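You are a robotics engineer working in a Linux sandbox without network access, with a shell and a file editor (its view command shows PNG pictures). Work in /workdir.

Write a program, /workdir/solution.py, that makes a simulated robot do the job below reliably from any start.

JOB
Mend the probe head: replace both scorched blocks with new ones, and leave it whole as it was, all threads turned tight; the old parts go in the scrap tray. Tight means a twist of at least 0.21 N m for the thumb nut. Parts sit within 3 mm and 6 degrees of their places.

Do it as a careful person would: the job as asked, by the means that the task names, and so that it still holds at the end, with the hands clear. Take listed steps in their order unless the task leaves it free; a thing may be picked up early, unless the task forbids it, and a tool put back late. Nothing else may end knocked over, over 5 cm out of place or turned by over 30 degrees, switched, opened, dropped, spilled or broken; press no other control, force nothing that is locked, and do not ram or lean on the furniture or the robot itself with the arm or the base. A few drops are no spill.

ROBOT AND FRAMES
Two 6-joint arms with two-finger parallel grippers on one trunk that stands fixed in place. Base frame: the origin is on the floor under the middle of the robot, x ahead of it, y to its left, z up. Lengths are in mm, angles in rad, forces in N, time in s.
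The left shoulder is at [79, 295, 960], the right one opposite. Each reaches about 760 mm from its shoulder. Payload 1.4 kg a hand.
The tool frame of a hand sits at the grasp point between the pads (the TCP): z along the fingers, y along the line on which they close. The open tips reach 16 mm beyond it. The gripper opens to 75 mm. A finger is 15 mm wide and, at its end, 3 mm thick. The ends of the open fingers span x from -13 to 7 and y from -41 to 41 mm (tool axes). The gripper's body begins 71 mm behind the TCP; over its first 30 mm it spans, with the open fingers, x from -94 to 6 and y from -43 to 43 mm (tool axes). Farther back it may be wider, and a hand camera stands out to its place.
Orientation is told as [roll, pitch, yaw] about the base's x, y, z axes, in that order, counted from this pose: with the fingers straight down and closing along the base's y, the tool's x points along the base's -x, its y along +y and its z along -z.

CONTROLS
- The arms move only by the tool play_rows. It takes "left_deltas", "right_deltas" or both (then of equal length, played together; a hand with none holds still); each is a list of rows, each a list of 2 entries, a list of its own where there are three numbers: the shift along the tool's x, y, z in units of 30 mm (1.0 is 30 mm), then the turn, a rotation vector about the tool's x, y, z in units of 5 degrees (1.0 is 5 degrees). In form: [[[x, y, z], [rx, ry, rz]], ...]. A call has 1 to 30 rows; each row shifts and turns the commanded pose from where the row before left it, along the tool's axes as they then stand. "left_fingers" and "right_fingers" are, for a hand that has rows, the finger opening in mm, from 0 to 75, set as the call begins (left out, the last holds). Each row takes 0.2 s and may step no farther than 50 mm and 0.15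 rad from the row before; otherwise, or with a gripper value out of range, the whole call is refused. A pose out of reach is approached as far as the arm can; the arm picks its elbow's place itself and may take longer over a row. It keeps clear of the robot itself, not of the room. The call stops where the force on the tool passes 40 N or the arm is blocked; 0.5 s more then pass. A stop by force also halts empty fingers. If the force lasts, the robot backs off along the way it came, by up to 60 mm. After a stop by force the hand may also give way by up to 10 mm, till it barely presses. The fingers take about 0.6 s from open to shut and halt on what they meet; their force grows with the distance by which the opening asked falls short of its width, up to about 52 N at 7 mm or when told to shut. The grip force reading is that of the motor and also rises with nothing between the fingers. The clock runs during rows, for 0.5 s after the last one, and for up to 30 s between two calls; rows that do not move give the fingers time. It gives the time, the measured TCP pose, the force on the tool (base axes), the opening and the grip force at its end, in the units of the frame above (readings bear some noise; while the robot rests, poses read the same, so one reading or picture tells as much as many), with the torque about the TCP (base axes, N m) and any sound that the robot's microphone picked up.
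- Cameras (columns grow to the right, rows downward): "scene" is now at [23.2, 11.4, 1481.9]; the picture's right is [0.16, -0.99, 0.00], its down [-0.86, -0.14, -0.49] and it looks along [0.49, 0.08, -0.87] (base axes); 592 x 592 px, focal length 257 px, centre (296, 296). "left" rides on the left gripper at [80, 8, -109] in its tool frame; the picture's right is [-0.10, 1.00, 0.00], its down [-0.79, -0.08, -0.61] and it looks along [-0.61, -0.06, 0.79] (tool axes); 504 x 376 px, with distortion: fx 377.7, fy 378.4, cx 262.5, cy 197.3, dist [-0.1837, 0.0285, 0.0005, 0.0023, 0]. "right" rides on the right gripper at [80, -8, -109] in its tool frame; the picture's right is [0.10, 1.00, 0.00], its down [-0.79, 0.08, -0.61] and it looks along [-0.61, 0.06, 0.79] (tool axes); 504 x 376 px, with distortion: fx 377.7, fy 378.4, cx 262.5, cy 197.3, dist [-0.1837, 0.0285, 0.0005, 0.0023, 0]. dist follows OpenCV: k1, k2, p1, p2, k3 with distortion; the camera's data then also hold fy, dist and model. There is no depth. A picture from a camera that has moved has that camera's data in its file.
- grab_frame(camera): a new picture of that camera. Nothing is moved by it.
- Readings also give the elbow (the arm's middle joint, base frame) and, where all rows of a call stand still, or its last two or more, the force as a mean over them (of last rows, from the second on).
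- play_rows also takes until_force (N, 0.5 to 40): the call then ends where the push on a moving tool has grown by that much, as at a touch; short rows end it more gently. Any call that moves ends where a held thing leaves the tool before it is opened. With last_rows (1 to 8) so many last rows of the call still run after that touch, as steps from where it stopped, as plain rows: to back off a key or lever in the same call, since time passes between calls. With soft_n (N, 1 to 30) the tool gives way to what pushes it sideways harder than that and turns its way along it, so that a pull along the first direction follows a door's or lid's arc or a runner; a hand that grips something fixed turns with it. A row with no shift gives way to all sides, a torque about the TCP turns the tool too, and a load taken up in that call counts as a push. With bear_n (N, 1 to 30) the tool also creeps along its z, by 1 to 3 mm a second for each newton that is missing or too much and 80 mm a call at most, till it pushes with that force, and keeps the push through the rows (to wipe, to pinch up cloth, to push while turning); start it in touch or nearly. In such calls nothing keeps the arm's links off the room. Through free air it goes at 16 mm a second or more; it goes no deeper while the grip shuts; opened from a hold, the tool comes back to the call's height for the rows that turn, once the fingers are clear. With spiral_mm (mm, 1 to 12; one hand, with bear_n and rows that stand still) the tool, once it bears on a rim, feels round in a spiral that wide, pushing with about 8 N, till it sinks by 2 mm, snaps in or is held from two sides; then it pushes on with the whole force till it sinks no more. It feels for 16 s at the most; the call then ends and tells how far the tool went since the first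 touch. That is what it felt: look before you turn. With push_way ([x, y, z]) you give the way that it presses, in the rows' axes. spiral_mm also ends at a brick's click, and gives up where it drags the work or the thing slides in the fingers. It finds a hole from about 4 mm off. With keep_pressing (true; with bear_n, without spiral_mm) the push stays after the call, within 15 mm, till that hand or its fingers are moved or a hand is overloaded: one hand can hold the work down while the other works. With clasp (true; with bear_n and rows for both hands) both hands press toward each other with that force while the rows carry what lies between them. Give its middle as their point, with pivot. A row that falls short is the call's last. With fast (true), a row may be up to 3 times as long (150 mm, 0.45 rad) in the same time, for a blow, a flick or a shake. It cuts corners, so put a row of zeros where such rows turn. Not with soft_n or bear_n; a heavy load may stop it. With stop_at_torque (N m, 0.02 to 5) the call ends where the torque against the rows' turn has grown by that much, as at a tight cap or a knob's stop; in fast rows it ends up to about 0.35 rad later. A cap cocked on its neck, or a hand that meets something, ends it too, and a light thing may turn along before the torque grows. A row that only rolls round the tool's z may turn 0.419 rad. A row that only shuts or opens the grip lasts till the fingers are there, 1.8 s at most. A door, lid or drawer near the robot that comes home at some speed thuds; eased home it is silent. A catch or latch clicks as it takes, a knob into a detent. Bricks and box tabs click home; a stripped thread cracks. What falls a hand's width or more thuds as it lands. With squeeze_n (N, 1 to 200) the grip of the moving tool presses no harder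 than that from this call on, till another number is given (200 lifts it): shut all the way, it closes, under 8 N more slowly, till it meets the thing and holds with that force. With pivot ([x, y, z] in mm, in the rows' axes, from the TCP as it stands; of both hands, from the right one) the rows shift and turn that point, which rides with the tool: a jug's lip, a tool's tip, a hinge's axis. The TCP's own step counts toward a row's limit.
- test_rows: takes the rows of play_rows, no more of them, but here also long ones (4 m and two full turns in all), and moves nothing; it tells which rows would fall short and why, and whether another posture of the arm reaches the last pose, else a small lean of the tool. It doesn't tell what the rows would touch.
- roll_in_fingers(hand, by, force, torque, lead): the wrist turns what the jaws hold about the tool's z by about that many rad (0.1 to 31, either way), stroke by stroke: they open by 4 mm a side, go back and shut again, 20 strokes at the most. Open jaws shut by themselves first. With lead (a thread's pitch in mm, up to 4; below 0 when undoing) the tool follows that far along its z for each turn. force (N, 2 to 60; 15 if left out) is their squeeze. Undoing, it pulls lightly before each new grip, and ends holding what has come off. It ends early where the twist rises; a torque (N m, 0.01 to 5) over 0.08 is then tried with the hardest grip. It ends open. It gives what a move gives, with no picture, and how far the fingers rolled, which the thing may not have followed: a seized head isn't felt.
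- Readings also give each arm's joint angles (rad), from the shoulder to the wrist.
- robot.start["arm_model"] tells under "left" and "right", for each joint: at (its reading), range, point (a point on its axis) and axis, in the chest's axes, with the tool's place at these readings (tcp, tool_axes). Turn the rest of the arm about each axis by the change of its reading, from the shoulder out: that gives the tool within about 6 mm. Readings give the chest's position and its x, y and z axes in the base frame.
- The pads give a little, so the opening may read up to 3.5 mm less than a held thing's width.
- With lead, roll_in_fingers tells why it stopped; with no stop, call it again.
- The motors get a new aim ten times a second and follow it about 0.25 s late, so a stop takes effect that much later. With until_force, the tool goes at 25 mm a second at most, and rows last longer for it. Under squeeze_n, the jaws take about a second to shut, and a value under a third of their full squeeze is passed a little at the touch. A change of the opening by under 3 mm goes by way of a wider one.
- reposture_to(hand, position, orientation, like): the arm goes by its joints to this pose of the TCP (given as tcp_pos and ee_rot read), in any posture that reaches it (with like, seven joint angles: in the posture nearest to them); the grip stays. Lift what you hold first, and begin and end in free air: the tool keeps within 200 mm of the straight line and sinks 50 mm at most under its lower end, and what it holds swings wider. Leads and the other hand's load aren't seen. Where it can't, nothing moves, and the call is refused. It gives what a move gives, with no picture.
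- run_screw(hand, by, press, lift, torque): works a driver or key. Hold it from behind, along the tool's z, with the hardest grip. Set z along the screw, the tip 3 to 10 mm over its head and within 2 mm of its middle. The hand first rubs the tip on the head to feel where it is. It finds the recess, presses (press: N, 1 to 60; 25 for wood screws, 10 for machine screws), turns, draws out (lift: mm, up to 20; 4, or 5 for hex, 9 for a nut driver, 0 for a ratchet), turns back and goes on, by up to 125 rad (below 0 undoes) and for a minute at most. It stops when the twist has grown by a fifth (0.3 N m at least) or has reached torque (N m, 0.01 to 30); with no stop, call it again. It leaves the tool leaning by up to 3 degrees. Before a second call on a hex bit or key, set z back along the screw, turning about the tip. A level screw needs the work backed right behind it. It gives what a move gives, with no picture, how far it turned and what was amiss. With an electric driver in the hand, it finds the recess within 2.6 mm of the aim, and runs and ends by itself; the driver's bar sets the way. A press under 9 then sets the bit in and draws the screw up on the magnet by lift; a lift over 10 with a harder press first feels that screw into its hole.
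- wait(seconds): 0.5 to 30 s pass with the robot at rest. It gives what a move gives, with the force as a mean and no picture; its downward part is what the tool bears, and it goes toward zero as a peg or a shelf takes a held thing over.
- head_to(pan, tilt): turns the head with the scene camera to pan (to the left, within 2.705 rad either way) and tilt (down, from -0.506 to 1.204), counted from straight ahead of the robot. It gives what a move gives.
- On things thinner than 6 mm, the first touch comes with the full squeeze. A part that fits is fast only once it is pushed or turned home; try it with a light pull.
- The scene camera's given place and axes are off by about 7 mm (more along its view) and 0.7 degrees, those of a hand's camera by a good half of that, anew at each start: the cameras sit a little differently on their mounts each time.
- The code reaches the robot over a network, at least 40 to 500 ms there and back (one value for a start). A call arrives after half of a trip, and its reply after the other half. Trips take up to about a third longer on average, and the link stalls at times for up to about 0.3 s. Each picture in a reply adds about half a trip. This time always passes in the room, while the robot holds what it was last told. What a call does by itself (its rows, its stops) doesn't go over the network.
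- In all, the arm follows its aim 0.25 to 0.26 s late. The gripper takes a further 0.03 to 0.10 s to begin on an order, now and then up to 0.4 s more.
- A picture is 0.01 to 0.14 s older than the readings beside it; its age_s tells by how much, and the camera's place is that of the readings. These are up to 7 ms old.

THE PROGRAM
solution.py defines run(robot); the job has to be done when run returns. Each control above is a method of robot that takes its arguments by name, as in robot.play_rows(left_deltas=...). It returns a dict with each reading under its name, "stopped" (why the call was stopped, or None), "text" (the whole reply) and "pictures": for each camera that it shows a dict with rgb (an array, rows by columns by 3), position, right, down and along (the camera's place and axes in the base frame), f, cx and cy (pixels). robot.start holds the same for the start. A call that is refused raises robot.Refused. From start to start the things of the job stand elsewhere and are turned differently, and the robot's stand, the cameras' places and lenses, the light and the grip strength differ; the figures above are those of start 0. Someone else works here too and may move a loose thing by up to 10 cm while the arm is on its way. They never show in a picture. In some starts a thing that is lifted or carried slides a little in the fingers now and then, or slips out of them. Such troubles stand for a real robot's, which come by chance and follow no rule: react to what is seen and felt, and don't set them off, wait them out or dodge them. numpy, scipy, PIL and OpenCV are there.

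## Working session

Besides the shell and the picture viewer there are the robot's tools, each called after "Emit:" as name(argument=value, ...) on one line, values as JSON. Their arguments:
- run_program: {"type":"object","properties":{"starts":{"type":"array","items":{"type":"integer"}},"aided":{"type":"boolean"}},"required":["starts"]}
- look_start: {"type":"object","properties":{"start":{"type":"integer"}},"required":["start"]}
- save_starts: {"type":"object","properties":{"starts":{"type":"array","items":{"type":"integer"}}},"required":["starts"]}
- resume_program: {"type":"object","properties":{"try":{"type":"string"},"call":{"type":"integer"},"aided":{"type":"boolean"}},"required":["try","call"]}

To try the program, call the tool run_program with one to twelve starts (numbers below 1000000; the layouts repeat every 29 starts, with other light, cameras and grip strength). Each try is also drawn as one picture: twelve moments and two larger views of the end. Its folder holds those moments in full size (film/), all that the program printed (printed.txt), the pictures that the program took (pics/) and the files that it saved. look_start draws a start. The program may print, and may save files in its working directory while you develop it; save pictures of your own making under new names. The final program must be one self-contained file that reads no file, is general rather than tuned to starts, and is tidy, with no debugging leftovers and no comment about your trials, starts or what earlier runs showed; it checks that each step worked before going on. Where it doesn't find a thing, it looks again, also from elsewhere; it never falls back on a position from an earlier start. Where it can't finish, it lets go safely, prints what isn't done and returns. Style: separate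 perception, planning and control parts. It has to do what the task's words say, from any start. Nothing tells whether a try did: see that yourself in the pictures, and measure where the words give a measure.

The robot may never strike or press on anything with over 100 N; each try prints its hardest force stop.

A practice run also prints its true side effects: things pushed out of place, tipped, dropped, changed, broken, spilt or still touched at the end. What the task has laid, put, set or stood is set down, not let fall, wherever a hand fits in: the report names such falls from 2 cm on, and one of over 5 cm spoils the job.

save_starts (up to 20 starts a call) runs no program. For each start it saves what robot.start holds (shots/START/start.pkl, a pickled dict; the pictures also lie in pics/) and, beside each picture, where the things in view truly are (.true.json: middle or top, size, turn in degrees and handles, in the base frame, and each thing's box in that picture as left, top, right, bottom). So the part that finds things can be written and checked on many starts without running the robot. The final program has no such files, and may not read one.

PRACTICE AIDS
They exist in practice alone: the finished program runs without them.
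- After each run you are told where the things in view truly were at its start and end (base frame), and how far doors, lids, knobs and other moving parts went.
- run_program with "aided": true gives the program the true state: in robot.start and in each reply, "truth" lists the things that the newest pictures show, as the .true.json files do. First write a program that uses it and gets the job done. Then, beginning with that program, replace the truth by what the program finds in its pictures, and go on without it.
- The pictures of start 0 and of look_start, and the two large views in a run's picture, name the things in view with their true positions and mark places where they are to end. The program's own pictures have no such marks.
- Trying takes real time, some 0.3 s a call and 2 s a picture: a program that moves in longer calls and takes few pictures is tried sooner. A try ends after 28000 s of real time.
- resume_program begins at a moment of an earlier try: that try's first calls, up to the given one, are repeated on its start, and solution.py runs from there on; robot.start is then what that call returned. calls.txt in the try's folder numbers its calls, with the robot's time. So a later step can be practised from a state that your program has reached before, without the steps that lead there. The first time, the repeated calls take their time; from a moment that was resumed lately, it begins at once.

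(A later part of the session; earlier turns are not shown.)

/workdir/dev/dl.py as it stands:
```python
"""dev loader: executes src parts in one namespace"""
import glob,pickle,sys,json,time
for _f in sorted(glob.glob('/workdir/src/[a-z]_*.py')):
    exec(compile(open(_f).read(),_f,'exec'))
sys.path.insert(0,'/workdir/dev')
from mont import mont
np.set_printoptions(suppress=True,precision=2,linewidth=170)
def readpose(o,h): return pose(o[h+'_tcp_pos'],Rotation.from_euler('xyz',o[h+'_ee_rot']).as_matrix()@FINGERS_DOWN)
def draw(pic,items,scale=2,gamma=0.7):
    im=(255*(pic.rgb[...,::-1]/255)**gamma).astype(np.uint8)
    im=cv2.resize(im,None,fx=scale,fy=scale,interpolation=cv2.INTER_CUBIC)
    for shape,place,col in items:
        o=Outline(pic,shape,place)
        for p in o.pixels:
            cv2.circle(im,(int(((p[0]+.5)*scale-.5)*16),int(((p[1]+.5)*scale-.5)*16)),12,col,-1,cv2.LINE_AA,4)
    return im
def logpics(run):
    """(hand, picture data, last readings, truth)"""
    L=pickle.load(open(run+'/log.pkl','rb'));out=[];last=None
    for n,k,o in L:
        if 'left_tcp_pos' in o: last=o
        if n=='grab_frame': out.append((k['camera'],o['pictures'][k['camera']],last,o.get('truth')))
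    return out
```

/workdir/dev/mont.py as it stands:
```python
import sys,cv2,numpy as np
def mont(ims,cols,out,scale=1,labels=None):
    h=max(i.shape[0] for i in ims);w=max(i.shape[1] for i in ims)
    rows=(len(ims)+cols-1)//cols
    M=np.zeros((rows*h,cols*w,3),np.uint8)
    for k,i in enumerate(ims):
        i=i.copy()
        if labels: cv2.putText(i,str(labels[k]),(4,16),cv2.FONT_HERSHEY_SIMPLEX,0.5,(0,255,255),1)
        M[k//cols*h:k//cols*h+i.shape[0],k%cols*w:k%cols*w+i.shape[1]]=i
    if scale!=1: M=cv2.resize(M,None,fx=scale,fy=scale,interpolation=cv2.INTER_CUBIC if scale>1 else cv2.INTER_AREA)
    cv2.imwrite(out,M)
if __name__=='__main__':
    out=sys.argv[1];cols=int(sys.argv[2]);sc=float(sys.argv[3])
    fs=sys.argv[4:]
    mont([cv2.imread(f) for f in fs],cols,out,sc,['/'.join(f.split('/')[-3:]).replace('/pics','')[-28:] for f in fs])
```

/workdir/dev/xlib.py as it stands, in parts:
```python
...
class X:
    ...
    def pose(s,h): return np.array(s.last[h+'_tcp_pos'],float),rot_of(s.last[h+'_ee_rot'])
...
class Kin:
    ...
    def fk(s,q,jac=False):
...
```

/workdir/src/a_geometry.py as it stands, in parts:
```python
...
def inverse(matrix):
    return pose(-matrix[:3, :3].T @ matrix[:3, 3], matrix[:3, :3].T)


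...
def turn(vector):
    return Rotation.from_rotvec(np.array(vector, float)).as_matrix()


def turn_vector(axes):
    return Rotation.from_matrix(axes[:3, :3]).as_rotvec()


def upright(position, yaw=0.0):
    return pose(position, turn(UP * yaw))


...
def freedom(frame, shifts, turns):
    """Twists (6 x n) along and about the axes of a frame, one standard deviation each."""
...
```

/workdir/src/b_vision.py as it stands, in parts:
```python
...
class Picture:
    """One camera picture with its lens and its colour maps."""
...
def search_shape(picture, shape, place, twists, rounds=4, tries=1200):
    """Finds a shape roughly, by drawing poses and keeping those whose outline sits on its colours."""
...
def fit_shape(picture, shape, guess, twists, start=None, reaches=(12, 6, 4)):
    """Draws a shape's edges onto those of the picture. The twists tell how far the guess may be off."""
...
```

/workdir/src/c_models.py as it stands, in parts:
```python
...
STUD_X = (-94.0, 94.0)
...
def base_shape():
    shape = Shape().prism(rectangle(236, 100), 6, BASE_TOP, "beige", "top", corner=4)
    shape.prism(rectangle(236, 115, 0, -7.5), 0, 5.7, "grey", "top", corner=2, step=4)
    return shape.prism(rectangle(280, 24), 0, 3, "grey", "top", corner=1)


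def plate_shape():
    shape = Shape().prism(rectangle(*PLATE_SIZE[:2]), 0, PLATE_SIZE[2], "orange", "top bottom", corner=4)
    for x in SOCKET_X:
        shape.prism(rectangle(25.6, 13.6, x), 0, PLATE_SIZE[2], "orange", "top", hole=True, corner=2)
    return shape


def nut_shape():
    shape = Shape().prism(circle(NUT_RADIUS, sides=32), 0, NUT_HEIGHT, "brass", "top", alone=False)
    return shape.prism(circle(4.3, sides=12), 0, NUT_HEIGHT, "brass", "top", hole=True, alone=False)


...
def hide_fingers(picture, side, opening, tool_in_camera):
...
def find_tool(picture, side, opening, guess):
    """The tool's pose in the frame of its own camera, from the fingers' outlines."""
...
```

Emit:
run_program(starts=[1,4,14], aided=true)

```text
start 1: the program ran to its end; ended at 103 s after 69 calls; force stops 16, the hardest at 51 N; side effects: none; picture: runs/006_start1/film.png
truly, at the start (base frame, mm): guard plate middle [424.0, 0.0, 757.0], turned -45.0 degrees; probe block middle [506.0, -237.0, 743.0], turned 81.0 degrees; probe block middle [411.0, 13.0, 747.0], turned -45.0 degrees; probe block middle [548.0, -183.0, 743.0], turned -94.0 degrees; probe block middle [465.0, -40.0, 747.0], turned -45.0 degrees; thumb nut middle [358.0, 66.0, 769.0], turned -45.0 degrees; thumb nut middle [491.0, -67.0, 769.0], turned -45.0 degrees; scorched block middle [384.0, 40.0, 747.0], turned -45.0 degrees; scorched block middle [438.0, -14.0, 747.0], turned -45.0 degrees; scrap tray top [231.0, 203.0, 724.0], turned -49.0 degrees; scrap tray middle [231.0, 203.0, 735.0], turned -49.0 degrees; leaflet middle [592.0, 194.0, 853.0], turned -34.0 degrees; green spares tray middle [540.0, -192.0, 728.0], turned -63.0 degrees
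truly, at the end (base frame, mm): guard plate middle [424.0, 0.0, 757.0], turned -45.0 degrees; probe block middle [506.0, -237.0, 743.0], turned 81.0 degrees; probe block middle [548.0, -183.0, 743.0], turned -94.0 degrees; thumb nut middle [358.0, 66.0, 769.0], turned -45.0 degrees; thumb nut middle [491.0, -67.0, 769.0], turned -45.0 degrees; scorched block middle [384.0, 40.0, 747.0], turned -45.0 degrees; scrap tray top [231.0, 203.0, 724.0], turned -49.0 degrees; scrap tray middle [231.0, 203.0, 735.0], turned -49.0 degrees; mailer right lid wing middle [64.0, 608.0, 721.0], turned to 0.0 degrees (shut 90.0, open 0.0); mailer right back ear middle [7.0, 533.0, 721.0], turned to 0.0 degrees (shut 90.0, open 0.0); green spares tray middle [540.0, -192.0, 728.0], turned -63.0 degrees; leaflet middle [596.0, 178.0, 853.0], turned -32.0 degrees; mailer right outer wall middle [-53.0, 463.0, 721.0], turned to 0.0 degrees (shut 90.0, open 0.0)
truly, parts that move: mailer right lid wing turns from 90 (shut) to 0 (open) degrees: 0 at the start, 0 to 0 on the way, 0 at the end; mailer right back ear turns from 90 (shut) to 0 (open) degrees: 0 at the start, 0 to 0 on the way, 0 at the end; mailer right outer wall turns from 90 (shut) to 0 (open) degrees: 0 at the start, 0 to 0 on the way, 0 at the end
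ured one
short stopped in row 5 (left hand): the force on the tool passed its limit at 46 N (the readings are from after the stop); the commanded pose is now the measured one
short stopped in row 6 (left hand): the force on the tool passed its limit at 51 N (the readings are from after the stop); the commanded pose is now the measured one
short stopped in row 8 (left hand): the force on the tool passed its limit at 44 N (the readings are from after the stop); the commanded pose is now the measured one
short stopped in row 6 (left hand): the force on the tool passed its limit at 45 N (the readings are from after the stop); the commanded pose is now the measured one
short stopped in row 9 (left hand): the force on the tool passed its limit at 49 N (the readings are from after the stop); the commanded pose is now the measured one
short stopped in row 6 (left hand): the force on the tool passed its limit at 45 N (the readings are from after the stop); the commanded pose is now the measured one
short stopped in row 5 (left hand): the force on the tool passed its limit at 50 N (the readings are from after the stop); the commanded pose is now the measured one
short stopped in row 6 (left hand): the force on the tool passed its limit at 50 N (the readings are from after the stop); the commanded pose is now the measured one
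short stopped in row 8 (left hand): the force on the tool passed its limit at 43 N (the readings are from after the stop); the commanded pose is now the measured one
short stopped in row 10 (left hand): the force on the tool passed its limit at 43 N (the readings are from after the stop); the commanded pose is now the measured one
short stopped in row 6 (left hand): the force on the tool passed its limit at 47 N (the readings are from after the stop); the commanded pose is now the measured one
short stopped in row 7 (left hand): the force on the tool passed its limit at 50 N (the readings are from after the stop); the commanded pose is now the measured one
short stopped in row 7 (left hand): the force on the tool passed its limit at 43 N (the readings are from after the stop); the commanded pose is now the measured one
short stopped in row 7 (left hand): the force on the tool passed its limit at 46 N (the readings are from after the stop); the commanded pose is now the measured one
short stopped in row 6 (left hand): the force on the tool passed its limit at 47 N (the readings are from after the stop); the commanded pose is now the measured one

start 4: the program ran to its end; ended at 134 s after 69 calls; force stops 5, the hardest at 55 N; side effects: none; picture: runs/006_start4/film.png
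truly, at the start (base frame, mm): guard plate middle [460.0, -35.0, 757.0], turned -45.0 degrees; probe block middle [593.0, -157.0, 743.0], turned -77.0 degrees; probe block middle [446.0, -22.0, 747.0], turned -45.0 degrees; probe block middle [631.0, -182.0, 743.0], turned 146.0 degrees; probe block middle [500.0, -76.0, 747.0], turned -45.0 degrees; thumb nut middle [393.0, 31.0, 769.0], turned -45.0 degrees; thumb nut middle [526.0, -102.0, 769.0], turned -45.0 degrees; scorched block middle [419.0, 5.0, 747.0], turned -45.0 degrees; scorched block middle [473.0, -49.0, 747.0], turned -45.0 degrees; scrap tray top [271.0, 136.0, 724.0], turned -54.0 degrees; scrap tray middle [271.0, 136.0, 735.0], turned -54.0 degrees; leaflet middle [612.0, 178.0, 853.0], turned -24.0 degrees; green spares tray middle [583.0, -208.0, 728.0], turned -32.0 degrees
truly, at the end (base frame, mm): guard plate middle [460.0, -35.0, 757.0], turned -45.0 degrees; probe block middle [590.0, -161.0, 743.0], turned -79.0 degrees; probe block middle [446.0, -22.0, 747.0], turned -45.0 degrees; probe block middle [627.0, -187.0, 743.0], turned 143.0 degrees; probe block middle [500.0, -76.0, 747.0], turned -45.0 degrees; thumb nut middle [393.0, 31.0, 769.0], turned -45.0 degrees; thumb nut middle [526.0, -102.0, 769.0], turned -45.0 degrees; scorched block middle [419.0, 5.0, 747.0], turned -45.0 degrees; scorched block middle [473.0, -49.0, 747.0], turned -45.0 degrees; scrap tray top [271.0, 136.0, 724.0], turned -54.0 degrees; scrap tray middle [271.0, 136.0, 735.0], turned -54.0 degrees; mailer right lid wing middle [100.0, 573.0, 721.0], turned to 0.0 degrees (shut 90.0, open 0.0); green spares tray middle [578.0, -212.0, 728.0], turned -35.0 degrees; mailer right front ear middle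 [-88.0, 368.0, 721.0], turned to -0.0 degrees (shut 90.0, open 0.0); mailer lid middle [17.0, 654.0, 721.0], turned to -0.0 degrees (shut 90.0, open 0.0)
truly, parts that move: mailer right lid wing turns from 90 (shut) to 0 (open) degrees: 0 at the start, 0 to 0 on the way, 0 at the end; mailer right front ear turns from 90 (shut) to 0 (open) degrees: -0 at the start, -0 to -0 on the way, -0 at the end; mailer lid turns from 90 (shut) to 0 (open) degrees: -0 at the start, -0 to -0 on the way, -0 at the end; mailer right inner wall turns from 90 (shut) to 0 (open) degrees: 0 at the start, 0 to 0 on the way, 0 at the end; mailer right back ear turns from 90 (shut) to 0 (open) degrees: 0 at the start, 0 to 0 on the way, 0 at the end
short stopped in row 15 (left hand): the force on the tool passed its limit at 49 N (the readings are from after the stop); the commanded pose is now the measured one
short stopped in row 6 (left hand): the force on the tool passed its limit at 52 N (the readings are from after the stop); the commanded pose is now the measured one
short stopped in row 5 (left hand): the force on the tool passed its limit at 48 N (the readings are from after the stop); the commanded pose is now the measured one
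short stopped in row 16 (left hand): the force on the tool passed its limit at 46 N (the readings are from after the stop); the commanded pose is now the measured one
short stopped in row 16 (left hand): the force on the tool passed its limit at 55 N (the readings are from after the stop); the commanded pose is now the measured one

start 14: the program ran to its end; ended at 117 s after 69 calls; force stops 0; side effects: none; picture: runs/006_start14/film.png
truly, at the start (base frame, mm): guard plate middle [389.0, 35.0, 757.0], turned -45.0 degrees; probe block middle [521.0, -176.0, 743.0], turned -31.0 degrees; probe block middle [375.0, 49.0, 747.0], turned -45.0 degrees; probe block middle [581.0, -170.0, 743.0], turned 40.0 degrees; probe block middle [429.0, -5.0, 747.0], turned -45.0 degrees; thumb nut middle [322.0, 102.0, 769.0], turned -45.0 degrees; thumb nut middle [455.0, -31.0, 769.0], turned -45.0 degrees; scorched block middle [349.0, 76.0, 747.0], turned -45.0 degrees; scorched block middle [402.0, 22.0, 747.0], turned -45.0 degrees; scrap tray top [246.0, 232.0, 724.0], turned -29.0 degrees; scrap tray middle [246.0, 232.0, 735.0], turned -29.0 degrees; leaflet middle [550.0, 282.0, 853.0], turned -48.0 degrees; green spares tray middle [554.0, -188.0, 728.0], turned -56.0 degrees
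truly, at the end (base frame, mm): guard plate middle [389.0, 35.0, 757.0], turned -45.0 degrees; probe block middle [521.0, -176.0, 743.0], turned -31.0 degrees; probe block middle [375.0, 49.0, 747.0], turned -45.0 degrees; probe block middle [581.0, -170.0, 743.0], turned 40.0 degrees; probe block middle [429.0, -5.0, 747.0], turned -45.0 degrees; thumb nut middle [322.0, 102.0, 769.0], turned -45.0 degrees; thumb nut middle [455.0, -31.0, 769.0], turned -45.0 degrees; scorched block middle [349.0, 76.0, 747.0], turned -45.0 degrees; scorched block middle [402.0, 22.0, 747.0], turned -45.0 degrees; scrap tray top [246.0, 232.0, 724.0], turned -29.0 degrees; scrap tray middle [246.0, 232.0, 735.0], turned -29.0 degrees; leaflet middle [550.0, 282.0, 853.0], turned -48.0 degrees; green spares tray middle [554.0, -188.0, 728.0], turned -56.0 degrees; mailer right lid wing middle [29.0, 643.0, 721.0], turned to 0.0 degrees (shut 90.0, open 0.0); mailer right back ear middle [-29.0, 569.0, 721.0], turned to 0.0 degrees (shut 90.0, open 0.0)
truly, parts that move: mailer right lid wing turns from 90 (shut) to 0 (open) degrees: 0 at the start, 0 to 0 on the way, 0 at the end; mailer right back ear turns from 90 (shut) to 0 (open) degrees: 0 at the start, 0 to 0 on the way, 0 at the end
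```

```bash
cd /workdir; python3 - <<'E'
import cv2,sys,glob,pickle
sys.path.insert(0,'dev')
from mont import mont
ims=[]
for r in('006_start1','006_start4'):
    fs=sorted(glob.glob(f'runs/{r}/film/*.png'))
    ims+=[cv2.imread(f)[80:380,100:500] for f in fs[6:11]]
    L=pickle.load(open(f'runs/{r}/log.pkl','rb'))
    for n,k,o in L:
        if o.get('stopped'): print(r,o['clock'],o['left_tcp_pos'],o['left_ee_rot'],o['left_joint angles'],o['left_ft_force'])
mont(ims,5,'v/a.png')
E
```

```text
006_start1 62.5 [520.1, 142.8, 926.9] [0.136, -0.194, -1.009] [0.38, 0.826, 0.0, 0.867, 1.213, 1.567, -0.614] [-1.6, 4.5, 4.0]
006_start1 64.5 [502.9, 117.2, 941.6] [0.333, -0.085, -0.986] [0.522, 0.808, 0.0, 0.878, 1.227, 1.831, -0.48] [-0.1, 3.0, 8.3]
006_start1 66.5 [488.2, 110.9, 952.4] [0.508, -0.093, -0.958] [0.602, 0.689, 0.0, 1.087, 1.089, 2.012, -0.396] [-3.1, 5.5, 8.5]
006_start1 69.1 [500.6, 96.2, 954.9] [0.602, -0.305, -1.026] [0.613, 0.525, 0.0, 1.386, 0.705, 2.002, -0.436] [-1.3, 2.7, 9.7]
006_start1 71.3 [496.0, 80.0, 951.0] [0.546, -0.197, -1.002] [0.644, 0.674, 0.0, 1.133, 0.951, 2.014, -0.389] [0.2, 2.3, 5.6]
006_start1 74.0 [495.7, 49.8, 967.5] [0.712, -0.487, -1.152] [0.698, 0.436, 0.0, 1.555, 0.417, 2.018, -0.443] [0.3, 3.5, 4.9]
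006_start1 76.0 [496.5, 43.4, 959.2] [0.684, -0.429, -1.068] [0.717, 0.536, 0.0, 1.405, 0.567, 2.073, -0.365] [0.8, 0.2, 7.0]
006_start1 78.1 [503.3, 51.7, 957.2] [0.724, -0.372, -1.042] [0.716, 0.586, 0.0, 1.34, 0.62, 2.142, -0.365] [-0.3, 2.5, 9.7]
006_start1 80.4 [517.9, 43.4, 967.5] [0.859, -0.548, -1.131] [0.717, 0.494, 0.0, 1.553, 0.257, 2.161, -0.426] [-1.8, 2.3, 4.1]
006_start1 82.9 [502.0, 25.9, 965.3] [0.803, -0.522, -1.092] [0.761, 0.529, 0.0, 1.468, 0.394, 2.175, -0.351] [-0.1, 0.2, 8.1]
006_start1 85.9 [492.8, 20.0, 957.9] [0.721, -0.384, -0.843] [0.787, 0.798, 0.0, 0.96, 0.956, 2.271, -0.066] [-0.7, 2.1, 7.6]
006_start1 88.0 [510.1, 24.6, 964.2] [0.736, -0.536, -0.817] [0.759, 0.709, 0.0, 1.126, 0.728, 2.278, -0.065] [0.2, 2.3, 7.3]
006_start1 90.6 [525.7, 30.5, 971.2] [0.682, -0.637, -0.702] [0.723, 0.716, 0.0, 1.087, 0.717, 2.264, 0.021] [-3.0, 3.7, 8.5]
006_start1 92.9 [537.5, 32.5, 976.1] [0.566, -0.796, -0.565] [0.689, 0.648, 0.0, 1.203, 0.559, 2.222, 0.108] [0.9, 0.2, 6.2]
006_start1 95.2 [541.5, 27.4, 981.5] [0.489, -0.874, -0.454] [0.689, 0.639, 0.0, 1.21, 0.524, 2.232, 0.19] [0.8, 1.9, 7.7]
006_start1 97.7 [544.0, 32.1, 977.5] [0.457, -0.807, -0.38] [0.674, 0.723, 0.0, 1.037, 0.71, 2.227, 0.257] [-0.3, 1.2, 8.9]
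006_start4 74.0 [433.0, 205.4, 923.7] [0.288, 0.01, -0.707] [0.401, 0.531, 0.0, 1.405, 1.127, 1.848, -0.318] [0.5, 3.1, 4.2]
006_start4 76.8 [436.4, 175.4, 933.4] [0.361, -0.01, -0.766] [0.492, 0.543, 0.0, 1.361, 1.127, 1.916, -0.291] [-1.5, 5.6, 6.9]
006_start4 79.4 [425.4, 165.5, 933.2] [0.429, -0.025, -0.768] [0.55, 0.503, 0.0, 1.438, 1.079, 1.984, -0.239] [-1.0, 2.9, 1.3]
006_start4 84.3 [475.1, -51.0, 897.3] [0.19, -0.34, -0.909] [0.756, 1.068, 0.0, 0.553, 1.157, 1.709, -0.147] [-2.4, 2.7, -1.2]
006_start4 114.2 [492.2, -50.2, 832.0] [-0.091, -0.316, 0.222] [0.677, 1.211, 0.0, 0.513, 1.145, 1.756, 0.859] [-3.2, 2.9, -1.5]
```

View /workdir/v/a.png

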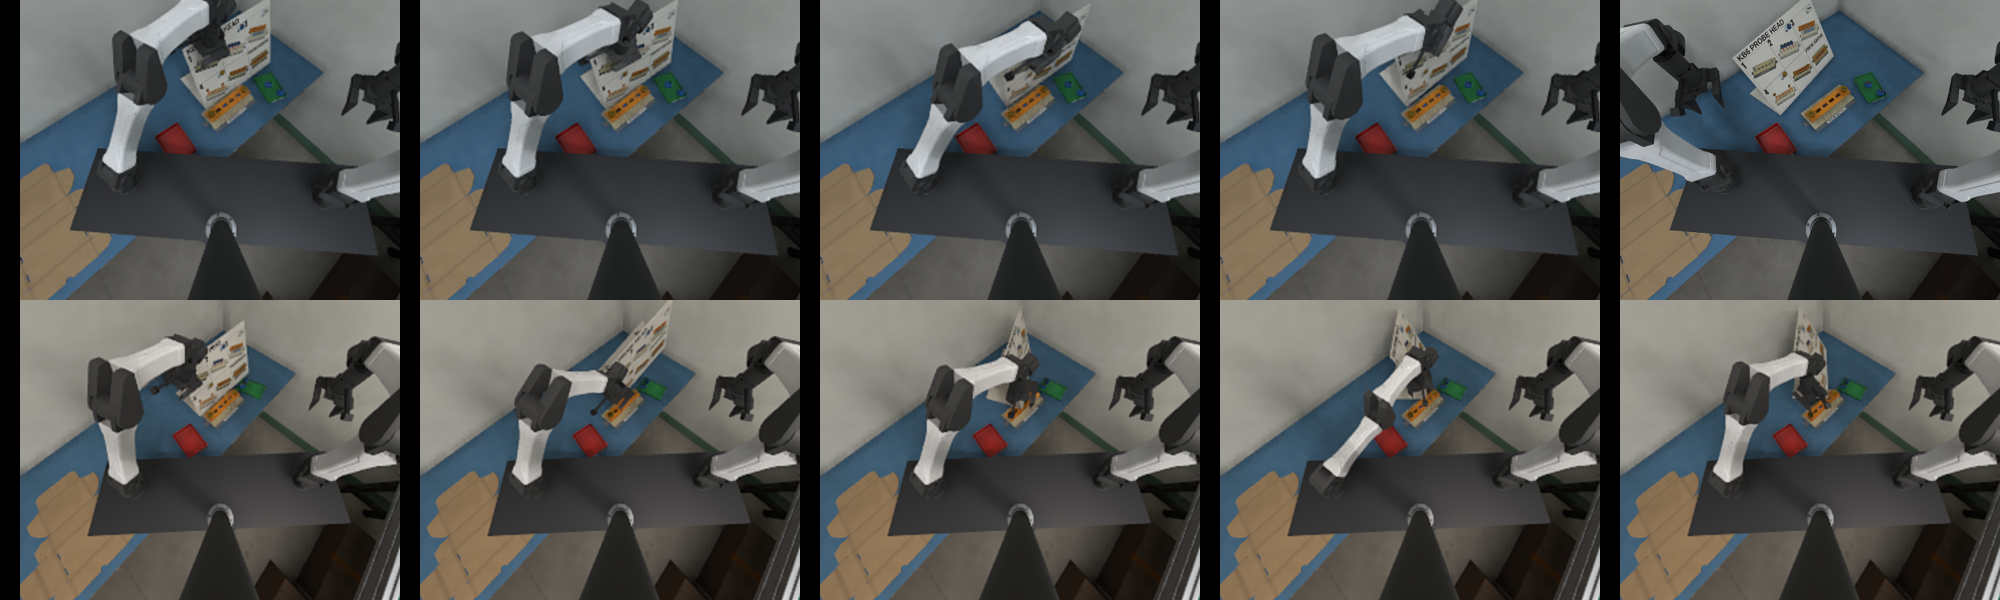

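```bash
cd /workdir
cat > dev/t6.py <<'E'
from dl import *
from xlib import Kin
from scipy.optimize import least_squares
S=base_shape().add(plate_shape(),pose([0,0,33]))
for x in STUD_X: S.add(nut_shape(),pose([x,0,41]))
out={}
for run,hs,c in[('006_start14',('right','left'),(389,35)),('006_start1',('right',),(424.3,0)),('006_start4',('right',),(459.6,-35.4))]:
    LL=pickle.load(open(f'runs/{run}/log.pkl','rb'));st=LL[0][2]
    F=upright([*c,720],-45*DEG)
    for hand in hs:
        K=Kin(st['arm_model'][hand]);D=[];tools=[]
        P=[p for p in logpics('runs/'+run) if p[0]==hand]
        for h,d,o,t in P[:5]:
            pic=Picture(d);f=find_tool(pic,h,o[h+'_gripper_width'],inverse(pic.given_pose)@readpose(o,h));tools.append(f.place)
        print(run,hand,'tool',np.mean(tools,0)[:3,3],np.std(tools,0)[:3,3])
        tool=pose(np.mean(tools,0)[:3,3],Rotation.from_matrix(np.array(tools)[:,:3,:3]).mean().as_matrix())
        for h,d,o,t in P:
            pic=Picture(d);hide_fingers(pic,h,75,tool)
            T=readpose(o,h);g=tool@inverse(T)@F;tw=freedom(tool,7,3*DEG)
            f=fit_shape(pic,S,g,tw,search_shape(pic,S,g,tw))
            Tt=F@inverse(f.place)@tool
            q=np.array(o[h+'_joint angles']);J=K.fk(q,True)[2]
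            e=np.r_[Tt[:3,3]-T[:3,3],turn_vector(Tt@inverse(T))]
            print(round(f.support,2),int(f.count),e[:3],e[3:]/DEG,q[K.idx])
            if f.support>.6: D.append((q,T,Tt,e,J))
        out[run,hand]=(K,D)
pickle.dump(out,open('v/err.pkl','wb'))
E
python3 dev/t6.py
```

```text
006_start14 right tool [  3.36  -6.67 134.56] [0.07 0.04 0.1 ]
0.79 209 [-3.07  1.25 -1.81] [ 1.61 -0.42 -1.75] [ 1.05  0.74  1.25  1.15  1.65 -1.57]
0.8 301 [-2.33  0.75 -0.61] [ 1.29 -0.74 -1.49] [ 0.9   0.85  1.24  1.04  1.62 -1.54]
0.71 153 [-2.46  1.35 -2.04] [ 1.32 -0.64 -1.62] [ 0.98  0.62  1.41  1.05  1.42 -1.29]
0.69 303 [-3.34  3.09 -1.11] [ 1.24 -0.98 -1.48] [ 0.82  0.77  1.22  1.21  1.43 -0.99]
0.75 143 [-2.23  0.47 -1.32] [ 1.1  -0.51 -1.47] [ 0.95  0.68  1.46  0.76  1.33 -0.81]
0.77 153 [-4.05  0.5   0.98] [ 1.25 -0.32 -0.85] [ 0.85  0.39  1.85  0.52  1.25 -0.79]
0.72 373 [-3.46  3.07  1.33] [ 1.25 -0.72 -1.02] [ 0.72  0.59  1.46  0.85  1.48 -0.06]
0.76 421 [-2.02  2.61 -2.39] [ 1.4  -0.93 -1.58] [0.86 1.13 0.68 1.38 1.59 0.16]
0.72 182 [-0.98  0.6  -0.22] [ 0.99 -1.5  -1.45] [0.49 0.9  1.04 1.14 1.47 0.72]
0.69 358 [-4.31  3.04  0.63] [ 1.14 -0.31 -1.05] [0.88 0.55 1.55 0.78 1.61 0.74]
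0.81 178 [-1.55  4.14 -1.15] [ 1.26 -1.16 -1.48] [0.64 0.96 0.86 1.3  1.72 0.92]
0.71 207 [-1.94  2.8  -0.99] [ 1.07 -1.67 -1.28] [0.55 0.74 1.24 1.22 1.59 1.14]
0.69 445 [-3.77  3.36 -0.99] [ 1.35 -0.65 -1.25] [0.93 0.69 1.41 0.95 1.65 1.53]
0.8 142 [-0.89  1.65  1.74] [ 1.47 -1.18 -1.23] [0.55 0.61 1.52 0.91 1.67 1.67]
0.82 166 [-0.18  1.14  1.59] [ 1.63 -1.17 -1.24] [0.6  0.68 1.38 1.06 1.7  1.69]
0.82 213 [-0.59  2.26  1.38] [ 1.1  -0.82 -1.15] [0.59 0.67 1.49 1.01 1.54 1.69]
006_start14 left tool [  2.79  -5.57 134.3 ] [0.02 0.1  0.05]
0.8 276 [5.23 2.51 2.59] [ 3.89 -1.17 -2.07] [ 0.89  1.09  0.76  1.22  1.62 -1.46]
0.74 133 [ 4.64  5.41 -3.58] [ 3.96 -1.01 -0.95] [ 0.66  0.82  1.16  0.92  1.2  -0.83]
0.81 266 [6.15 5.56 0.36] [ 3.88 -0.8  -1.43] [ 0.79  0.69  1.39  0.86  1.57 -0.63]
0.81 333 [8.79 6.53 2.11] [ 4.02 -1.19 -1.79] [ 0.85  0.44  1.87  0.74  1.54 -0.62]
0.8 128 [ 3.5   4.75 -3.14] [ 4.18 -1.05 -1.25] [ 0.71  0.97  0.8   1.19  1.35 -0.6 ]
0.8 371 [ 4.26  4.39 -2.26] [ 3.99 -0.81 -1.3 ] [ 0.63  0.31  1.91  0.65  1.35 -0.53]
0.82 268 [ 5.99  5.56 -0.4 ] [ 3.76 -0.74 -1.21] [ 0.7   0.7   1.3   0.97  1.45 -0.48]
0.82 311 [ 7.63  7.18 -2.94] [ 4.09 -1.11 -0.55] [ 0.76  0.18  2.16  0.4   1.42 -0.4 ]
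0.82 162 [ 6.79  6.21 -1.98] [ 4.15 -1.01 -0.67] [ 0.78  0.65  1.51  0.63  1.44 -0.29]
0.81 327 [4.62 5.44 0.42] [ 4.06 -0.53 -1.77] [ 0.72  0.64  1.61  0.75  1.54 -0.18]
0.79 226 [6.27 5.74 0.95] [ 3.77 -0.88 -1.93] [ 0.72  1.04  0.9   1.19  1.48 -0.07]
0.8 295 [ 4.76  5.7  -4.61] [ 4.18 -0.55 -0.19] [ 0.71  0.35  2.17  0.04  1.48 -0.04]
0.68 37 [ 4.1   6.22 -1.02] [ 4.65 -0.57 -0.85] [0.82 0.79 1.15 0.78 1.78 0.38]
0.74 334 [ 2.65  5.03 -2.08] [ 4.28 -0.16 -1.84] [0.62 0.68 1.48 0.88 1.55 0.9 ]
0.73 397 [5.34 4.51 1.06] [ 3.62 -0.08 -2.33] [0.67 0.62 1.61 1.03 1.61 1.15]
0.74 355 [ 1.5   4.05 -2.15] [ 3.7  -0.3  -2.24] [0.62 0.88 1.18 1.05 1.44 1.35]
006_start1 right tool [ -0.58  -4.66 122.56] [0.05 0.01 0.08]
0.8 201 [ 2.78 -3.31 -2.37] [-0.68  1.79  2.23] [ 0.94  0.73  1.27  1.14  1.65 -1.56]
0.81 311 [ 2.59 -3.16 -1.55] [-0.48  1.66  2.49] [ 0.79  0.86  1.22  1.04  1.61 -1.55]
0.71 167 [ 3.25 -4.73 -2.8 ] [-0.06  1.    2.29] [ 0.86  0.6   1.45  1.04  1.41 -1.28]
0.69 318 [ 2.73 -1.72  0.07] [0.22 0.98 2.36] [ 0.71  0.79  1.19  1.22  1.43 -0.98]
0.75 156 [ 3.43 -6.19 -3.02] [-0.51  0.41  2.32] [ 0.84  0.65  1.5   0.74  1.33 -0.81]
0.76 176 [ 1.28 -4.88 -2.16] [-0.38  0.31  2.65] [ 0.73  0.39  1.85  0.52  1.25 -0.78]
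0.71 372 [ 0.33 -5.52 -0.98] [-0.63  0.71  2.58] [ 0.61  0.6   1.44  0.85  1.47 -0.06]
0.7 393 [ 2.48 -6.32 -0.53] [-0.11  1.3   2.34] [0.75 1.12 0.68 1.38 1.59 0.16]
0.74 183 [-1.99 -4.33 -0.97] [-0.2   0.69  2.46] [0.39 0.96 0.94 1.19 1.47 0.72]
0.68 354 [-0.93 -6.94 -1.87] [-1.25  1.14  2.55] [0.77 0.54 1.57 0.78 1.62 0.74]
0.83 175 [-2.32 -2.56 -0.7 ] [-0.49  1.42  2.56] [0.53 1.02 0.74 1.35 1.72 0.91]
0.71 199 [-2.21 -2.3  -0.35] [0.02 1.17 2.54] [0.43 0.79 1.16 1.26 1.59 1.14]
0.72 469 [-1.73 -5.88 -2.26] [-1.32  1.51  2.69] [0.82 0.66 1.46 0.92 1.64 1.53]
0.8 132 [-4.12 -1.56 -1.44] [-0.55  1.49  2.94] [0.45 0.64 1.46 0.93 1.68 1.68]
0.82 151 [-1.97 -3.47  0.15] [-0.27  1.62  2.45] [0.48 0.73 1.3  1.11 1.69 1.68]
0.82 201 [-1.64 -1.65  1.2 ] [0.01 1.74 2.86] [0.47 0.68 1.47 1.02 1.54 1.69]
006_start4 right tool [  4.1   -6.12 132.76] [0.02 0.03 0.09]
0.82 222 [-1.32 -7.23 -1.93] [-0.25  0.14 -4.13] [ 0.83  0.74  1.25  1.15  1.65 -1.56]
0.8 313 [-0.77 -7.28 -0.18] [-0.22  0.35 -3.83] [ 0.68  0.9   1.15  1.08  1.61 -1.55]
0.72 187 [-2.15 -6.91 -3.58] [ 0.5   1.18 -3.51] [ 0.74  0.6   1.44  1.04  1.42 -1.28]
0.75 412 [-1.93 -3.37  0.67] [-0.31  0.32 -3.75] [ 0.59  0.83  1.12  1.24  1.43 -0.99]
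0.78 195 [-1.38 -7.62 -1.86] [-0.07  1.57 -3.18] [ 0.73  0.66  1.49  0.76  1.33 -0.82]
0.8 218 [-3.38 -5.39 -1.05] [ 0.51  1.91 -2.7 ] [ 0.61  0.4   1.84  0.52  1.25 -0.78]
0.7 363 [-1.65 -1.    1.7 ] [ 0.61  1.13 -3.31] [ 0.5   0.64  1.38  0.87  1.48 -0.06]
0.74 402 [ 1.68 -2.36 -1.34] [ 0.43 -0.38 -4.1 ] [0.64 1.18 0.57 1.44 1.59 0.16]
0.75 162 [-0.8  -0.36 -0.94] [ 1.1  -0.62 -3.4 ] [0.45 0.87 0.99 1.11 1.79 0.6 ]
0.77 160 [ 0.92 -1.67  1.48] [ 0.51 -0.2  -3.61] [0.3  1.06 0.71 1.28 1.47 0.73]
0.78 412 [-0.34 -2.66  0.18] [ 0.64  0.68 -3.35] [0.65 0.55 1.56 0.79 1.61 0.74]
0.75 180 [ 2.55 -1.97  0.36] [ 0.19 -0.84 -3.77] [0.33 0.85 1.02 1.3  1.59 1.14]
0.79 500 [ 1.41 -2.51 -1.6 ] [ 0.01  0.12 -3.52] [0.71 0.65 1.47 0.93 1.64 1.52]
0.79 118 [ 2.07 -4.15  1.73] [ 0.89 -0.53 -3.34] [0.35 0.7  1.34 0.98 1.68 1.68]
0.81 143 [ 2.71 -4.26  0.45] [ 0.58 -0.52 -3.62] [0.38 0.81 1.18 1.17 1.69 1.69]
0.81 200 [ 2.77 -2.83  0.77] [ 0.03  0.15 -3.39] [0.36 0.73 1.39 1.05 1.53 1.69]
```

```bash
cd /workdir; cat > dev/t7.py <<'E'
from dl import *
from xlib import Kin
D=pickle.load(open('v/err.pkl','rb'))
def skew(v): return np.array([[0,-v[2],v[1]],[v[2],0,-v[0]],[-v[1],v[0],0]])
def feats(K,q,T,J,m):
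    F=[];p=T[:3,3];R=T[:3,:3];qq=q[K.idx]
    if 'o' in m: F.append(J*m['o']*DEG)
    if 't' in m: F.append(np.block([[R*m['t'],0*R],[0*R,R*m['tr']*DEG]]))
    if 'b' in m: F.append(np.block([[np.eye(3)*m['b'],-skew(p-[400,0,780])*m['br']*DEG],[0*R,np.eye(3)*m['br']*DEG]]))
    if 's' in m: F+= [J*np.sin(qq)*m['s']*DEG,J*np.cos(qq)*m['s']*DEG]
    if 's2' in m: F+= [J*np.sin(2*qq)*m['s2']*DEG,J*np.cos(2*qq)*m['s2']*DEG]
    if 'g' in m: F.append(J*(J[2]/400)*m['g']*DEG)
    if 'l' in m:
        for j in range(6):
            a=J[3:,j]
            F.append(np.r_[a,0,0,0][:,None]*m['l'])
        Rz=turn(J[3:,0]*qq[0]);F.append(np.block([[Rz*m['l'],0*R],[0*R,Rz*m['lr']*DEG]]))
    return np.hstack(F)
sig=np.r_[[.5]*3,[.15*DEG]*3]
for m in [dict(o=3),dict(o=3,t=1,tr=.3),dict(t=3,tr=2,b=3,br=2),dict(o=3,t=1,tr=.3,b=2,br=.5),dict(o=3,t=1,tr=.3,b=5,br=2),dict(o=3,t=5,tr=2,b=1,br=.3),dict(o=3,t=5,tr=2,b=5,br=2),dict(o=3,t=1,tr=.3,b=2,br=.5,g=1),dict(o=3,t=1,tr=.3,b=2,br=.5,s=1),dict(o=3,t=1,tr=.3,b=2,br=.5,l=4,lr=1),dict(o=3,t=2,tr=.5,b=3,br=1,s=1,g=1,l=3,lr=1),dict(o=3,t=2,tr=.5,b=3,br=1,s=1,s2=.4,g=1,l=3,lr=1)]:
    print(m)
    for key,(K,d) in D.items():
        A=np.array([feats(K,q,T,J,m)/sig[:,None] for q,T,Tt,e,J in d]);y=np.array([e/sig for q,T,Tt,e,J in d]);R=[]
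        for i in range(len(d)):
            k=np.arange(len(d))!=i;a=A[k].reshape(-1,A.shape[2]);w=np.linalg.solve(a.T@a+np.eye(a.shape[1]),a.T@y[k].ravel())
            R.append((y[i]-A[i]@w)*sig)
        R=np.array(R);print('   ',np.sqrt((R[:,:3]**2).mean(0)),np.sqrt((R[:,3:]**2).mean(0))/DEG, w[:6]*3 if 'o' in m else '')
E
python3 dev/t7.py
```

```text
{'o': 3}
    [1.18 1.39 1.41] [0.22 0.26 0.22] [ 0.24 -1.49  2.67 -2.66 -0.26  1.58]
    [1.93 2.17 1.75] [0.25 0.25 0.19] [ 0.4   1.77 -2.88  3.13  3.29 -1.69]
    [1.21 2.09 0.98] [0.21 0.29 0.2 ] [-0.57  0.56 -0.62  1.22 -0.65 -3.04]
    [0.8  1.22 1.38] [0.35 0.41 0.27] [-0.59 -0.67  1.28 -0.65 -0.26  3.1 ]
{'o': 3, 't': 1, 'tr': 0.3}
    [1.13 1.41 1.46] [0.22 0.27 0.21] [ 0.27 -1.59  2.55 -2.48 -0.28  1.59]
    [1.87 1.97 1.85] [0.33 0.25 0.19] [ 0.45  1.72 -2.36  2.35  3.23 -1.63]
    [0.96 1.56 0.99] [0.15 0.27 0.2 ] [-0.59  1.06 -0.58  0.78 -0.66 -3.03]
    [0.77 1.08 1.41] [0.36 0.33 0.24] [-0.58 -0.45  1.27 -0.79 -0.13  3.1 ]
{'t': 3, 'tr': 2, 'b': 3, 'br': 2}
    [1.09 1.15 1.72] [0.24 0.33 0.23] 
    [1.83 1.57 3.04] [0.39 0.31 0.52] 
    [1.11 1.52 1.62] [0.3  0.28 0.22] 
    [0.99 1.22 1.4 ] [0.39 0.33 0.24] 
{'o': 3, 't': 1, 'tr': 0.3, 'b': 2, 'br': 0.5}
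    [0.71 0.89 0.77] [0.17 0.21 0.19] [-0.21 -0.07  1.04 -2.57 -0.94  1.03]
    [1.25 0.9  0.84] [0.2  0.16 0.18] [ 0.42  0.13 -0.3   2.24  3.16 -1.45]
    [0.8  1.01 0.82] [0.14 0.21 0.2 ] [-0.67 -0.16  1.01  0.23 -1.01 -2.71]
    [0.77 0.99 1.01] [0.33 0.3  0.19] [-0.94  0.02  1.13 -0.81 -1.01  3.2 ]
{'o': 3, 't': 1, 'tr': 0.3, 'b': 5, 'br': 2}
    [0.72 0.9  0.74] [0.17 0.21 0.19] [-0.19  0.14  1.15 -2.87 -0.97  1.  ]
    [1.25 0.88 0.84] [0.2  0.17 0.18] [ 0.38  0.17 -0.25  2.31  3.14 -1.44]
    [0.81 1.   0.82] [0.14 0.22 0.2 ] [-0.74 -0.07  1.04  0.21 -1.02 -2.7 ]
    [0.8  0.99 1.  ] [0.33 0.3  0.19] [-1.01  0.33  1.16 -0.93 -1.05  3.21]
{'o': 3, 't': 5, 'tr': 2, 'b': 1, 'br': 0.3}
    [0.74 0.91 0.84] [0.17 0.21 0.2 ] [-0.16 -0.06  0.88 -2.16 -0.9   0.75]
    [1.28 0.99 0.96] [0.2  0.16 0.18] [ 0.42  0.31 -0.47  2.07  3.2  -1.11]
    [0.76 1.07 0.79] [0.14 0.22 0.2 ] [-0.7  -0.02  0.86  0.2  -1.   -2.05]
    [0.72 1.01 0.99] [0.33 0.3  0.2 ] [-0.95  0.04  1.03 -0.73 -0.95  2.47]
{'o': 3, 't': 5, 'tr': 2, 'b': 5, 'br': 2}
    [0.73 0.91 0.74] [0.17 0.21 0.19] [-0.19  0.19  1.06 -2.8  -0.97  0.68]
    [1.25 0.86 0.85] [0.19 0.17 0.18] [ 0.4   0.37 -0.32  2.36  3.14 -1.13]
    [0.75 1.03 0.83] [0.14 0.23 0.2 ] [-0.74  0.03  0.89  0.33 -1.02 -2.01]
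    [0.77 1.   1.  ] [0.33 0.31 0.19] [-1.02  0.45  0.98 -0.78 -1.05  2.5 ]
{'o': 3, 't': 1, 'tr': 0.3, 'b': 2, 'br': 0.5, 'g': 1}
    [0.74 0.9  0.76] [0.16 0.19 0.2 ] [-0.2  -1.02  1.11 -2.08 -0.93  1.02]
    [1.19 0.9  0.92] [0.19 0.13 0.18] [ 0.44  0.21 -0.74  2.18  3.19 -1.47]
    [0.69 1.02 0.88] [0.12 0.19 0.2 ] [-0.68 -0.64  0.63  0.75 -1.01 -2.72]
    [0.72 1.01 1.07] [0.32 0.25 0.19] [-0.94 -0.29  0.71 -0.11 -1.02  3.23]
{'o': 3, 't': 1, 'tr': 0.3, 'b': 2, 'br': 0.5, 's': 1}
    [0.79 0.87 0.78] [0.16 0.2  0.17] [-1.93 -0.99  0.77 -1.52 -1.07  1.03]
    [1.23 1.01 0.84] [0.21 0.13 0.25] [ 1.09 -1.06  0.98  1.29  3.12 -1.5 ]
    [0.74 0.99 0.85] [0.15 0.17 0.16] [-1.56 -0.19  0.5   0.29 -1.48 -2.8 ]
    [0.84 1.04 1.07] [0.33 0.2  0.19] [-1.76 -0.1   0.13 -1.01 -1.44  3.15]
{'o': 3, 't': 1, 'tr': 0.3, 'b': 2, 'br': 0.5, 'l': 4, 'lr': 1}
    [0.89 0.91 0.8 ] [0.17 0.21 0.21] [-0.25  0.31  0.82 -2.62 -0.68  1.04]
    [1.29 1.02 0.86] [0.19 0.17 0.19] [ 0.48 -0.2  -0.37  2.24  3.1  -1.67]
    [0.75 1.04 0.88] [0.15 0.2  0.21] [-0.64  0.06  0.59  0.32 -0.66 -2.57]
    [0.86 1.04 1.09] [0.34 0.28 0.2 ] [-0.86  0.24  0.9  -0.78 -0.87  3.47]
{'o': 3, 't': 2, 'tr': 0.5, 'b': 3, 'br': 1, 's': 1, 'g': 1, 'l': 3, 'lr': 1}
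    [0.88 0.9  0.89] [0.16 0.2  0.2 ] [-1.95 -1.    0.65 -1.98 -0.8   1.04]
    [1.31 1.01 0.89] [0.2  0.14 0.25] [ 1.19 -1.02  1.12  1.14  2.89 -1.72]
    [0.7  1.04 0.94] [0.12 0.19 0.18] [-1.65 -0.66 -0.05  0.38 -1.22 -2.67]
    [0.93 1.08 1.23] [0.34 0.22 0.21] [-1.7  -0.2  -0.02 -0.92 -1.32  3.2 ]
{'o': 3, 't': 2, 'tr': 0.5, 'b': 3, 'br': 1, 's': 1, 's2': 0.4, 'g': 1, 'l': 3, 'lr': 1}
    [0.88 0.83 0.89] [0.17 0.2  0.21] [-1.67 -1.01  0.79 -1.85 -0.73  1.09]
    [1.28 1.01 0.87] [0.19 0.17 0.25] [ 1.48 -0.8   0.93  1.44  3.04 -1.5 ]
    [0.76 1.02 0.94] [0.12 0.19 0.18] [-1.44 -0.79  0.1   0.47 -1.32 -2.65]
    [0.95 1.1  1.22] [0.34 0.2  0.18] [-1.46 -0.42  0.3  -0.72 -1.31  3.49]
```

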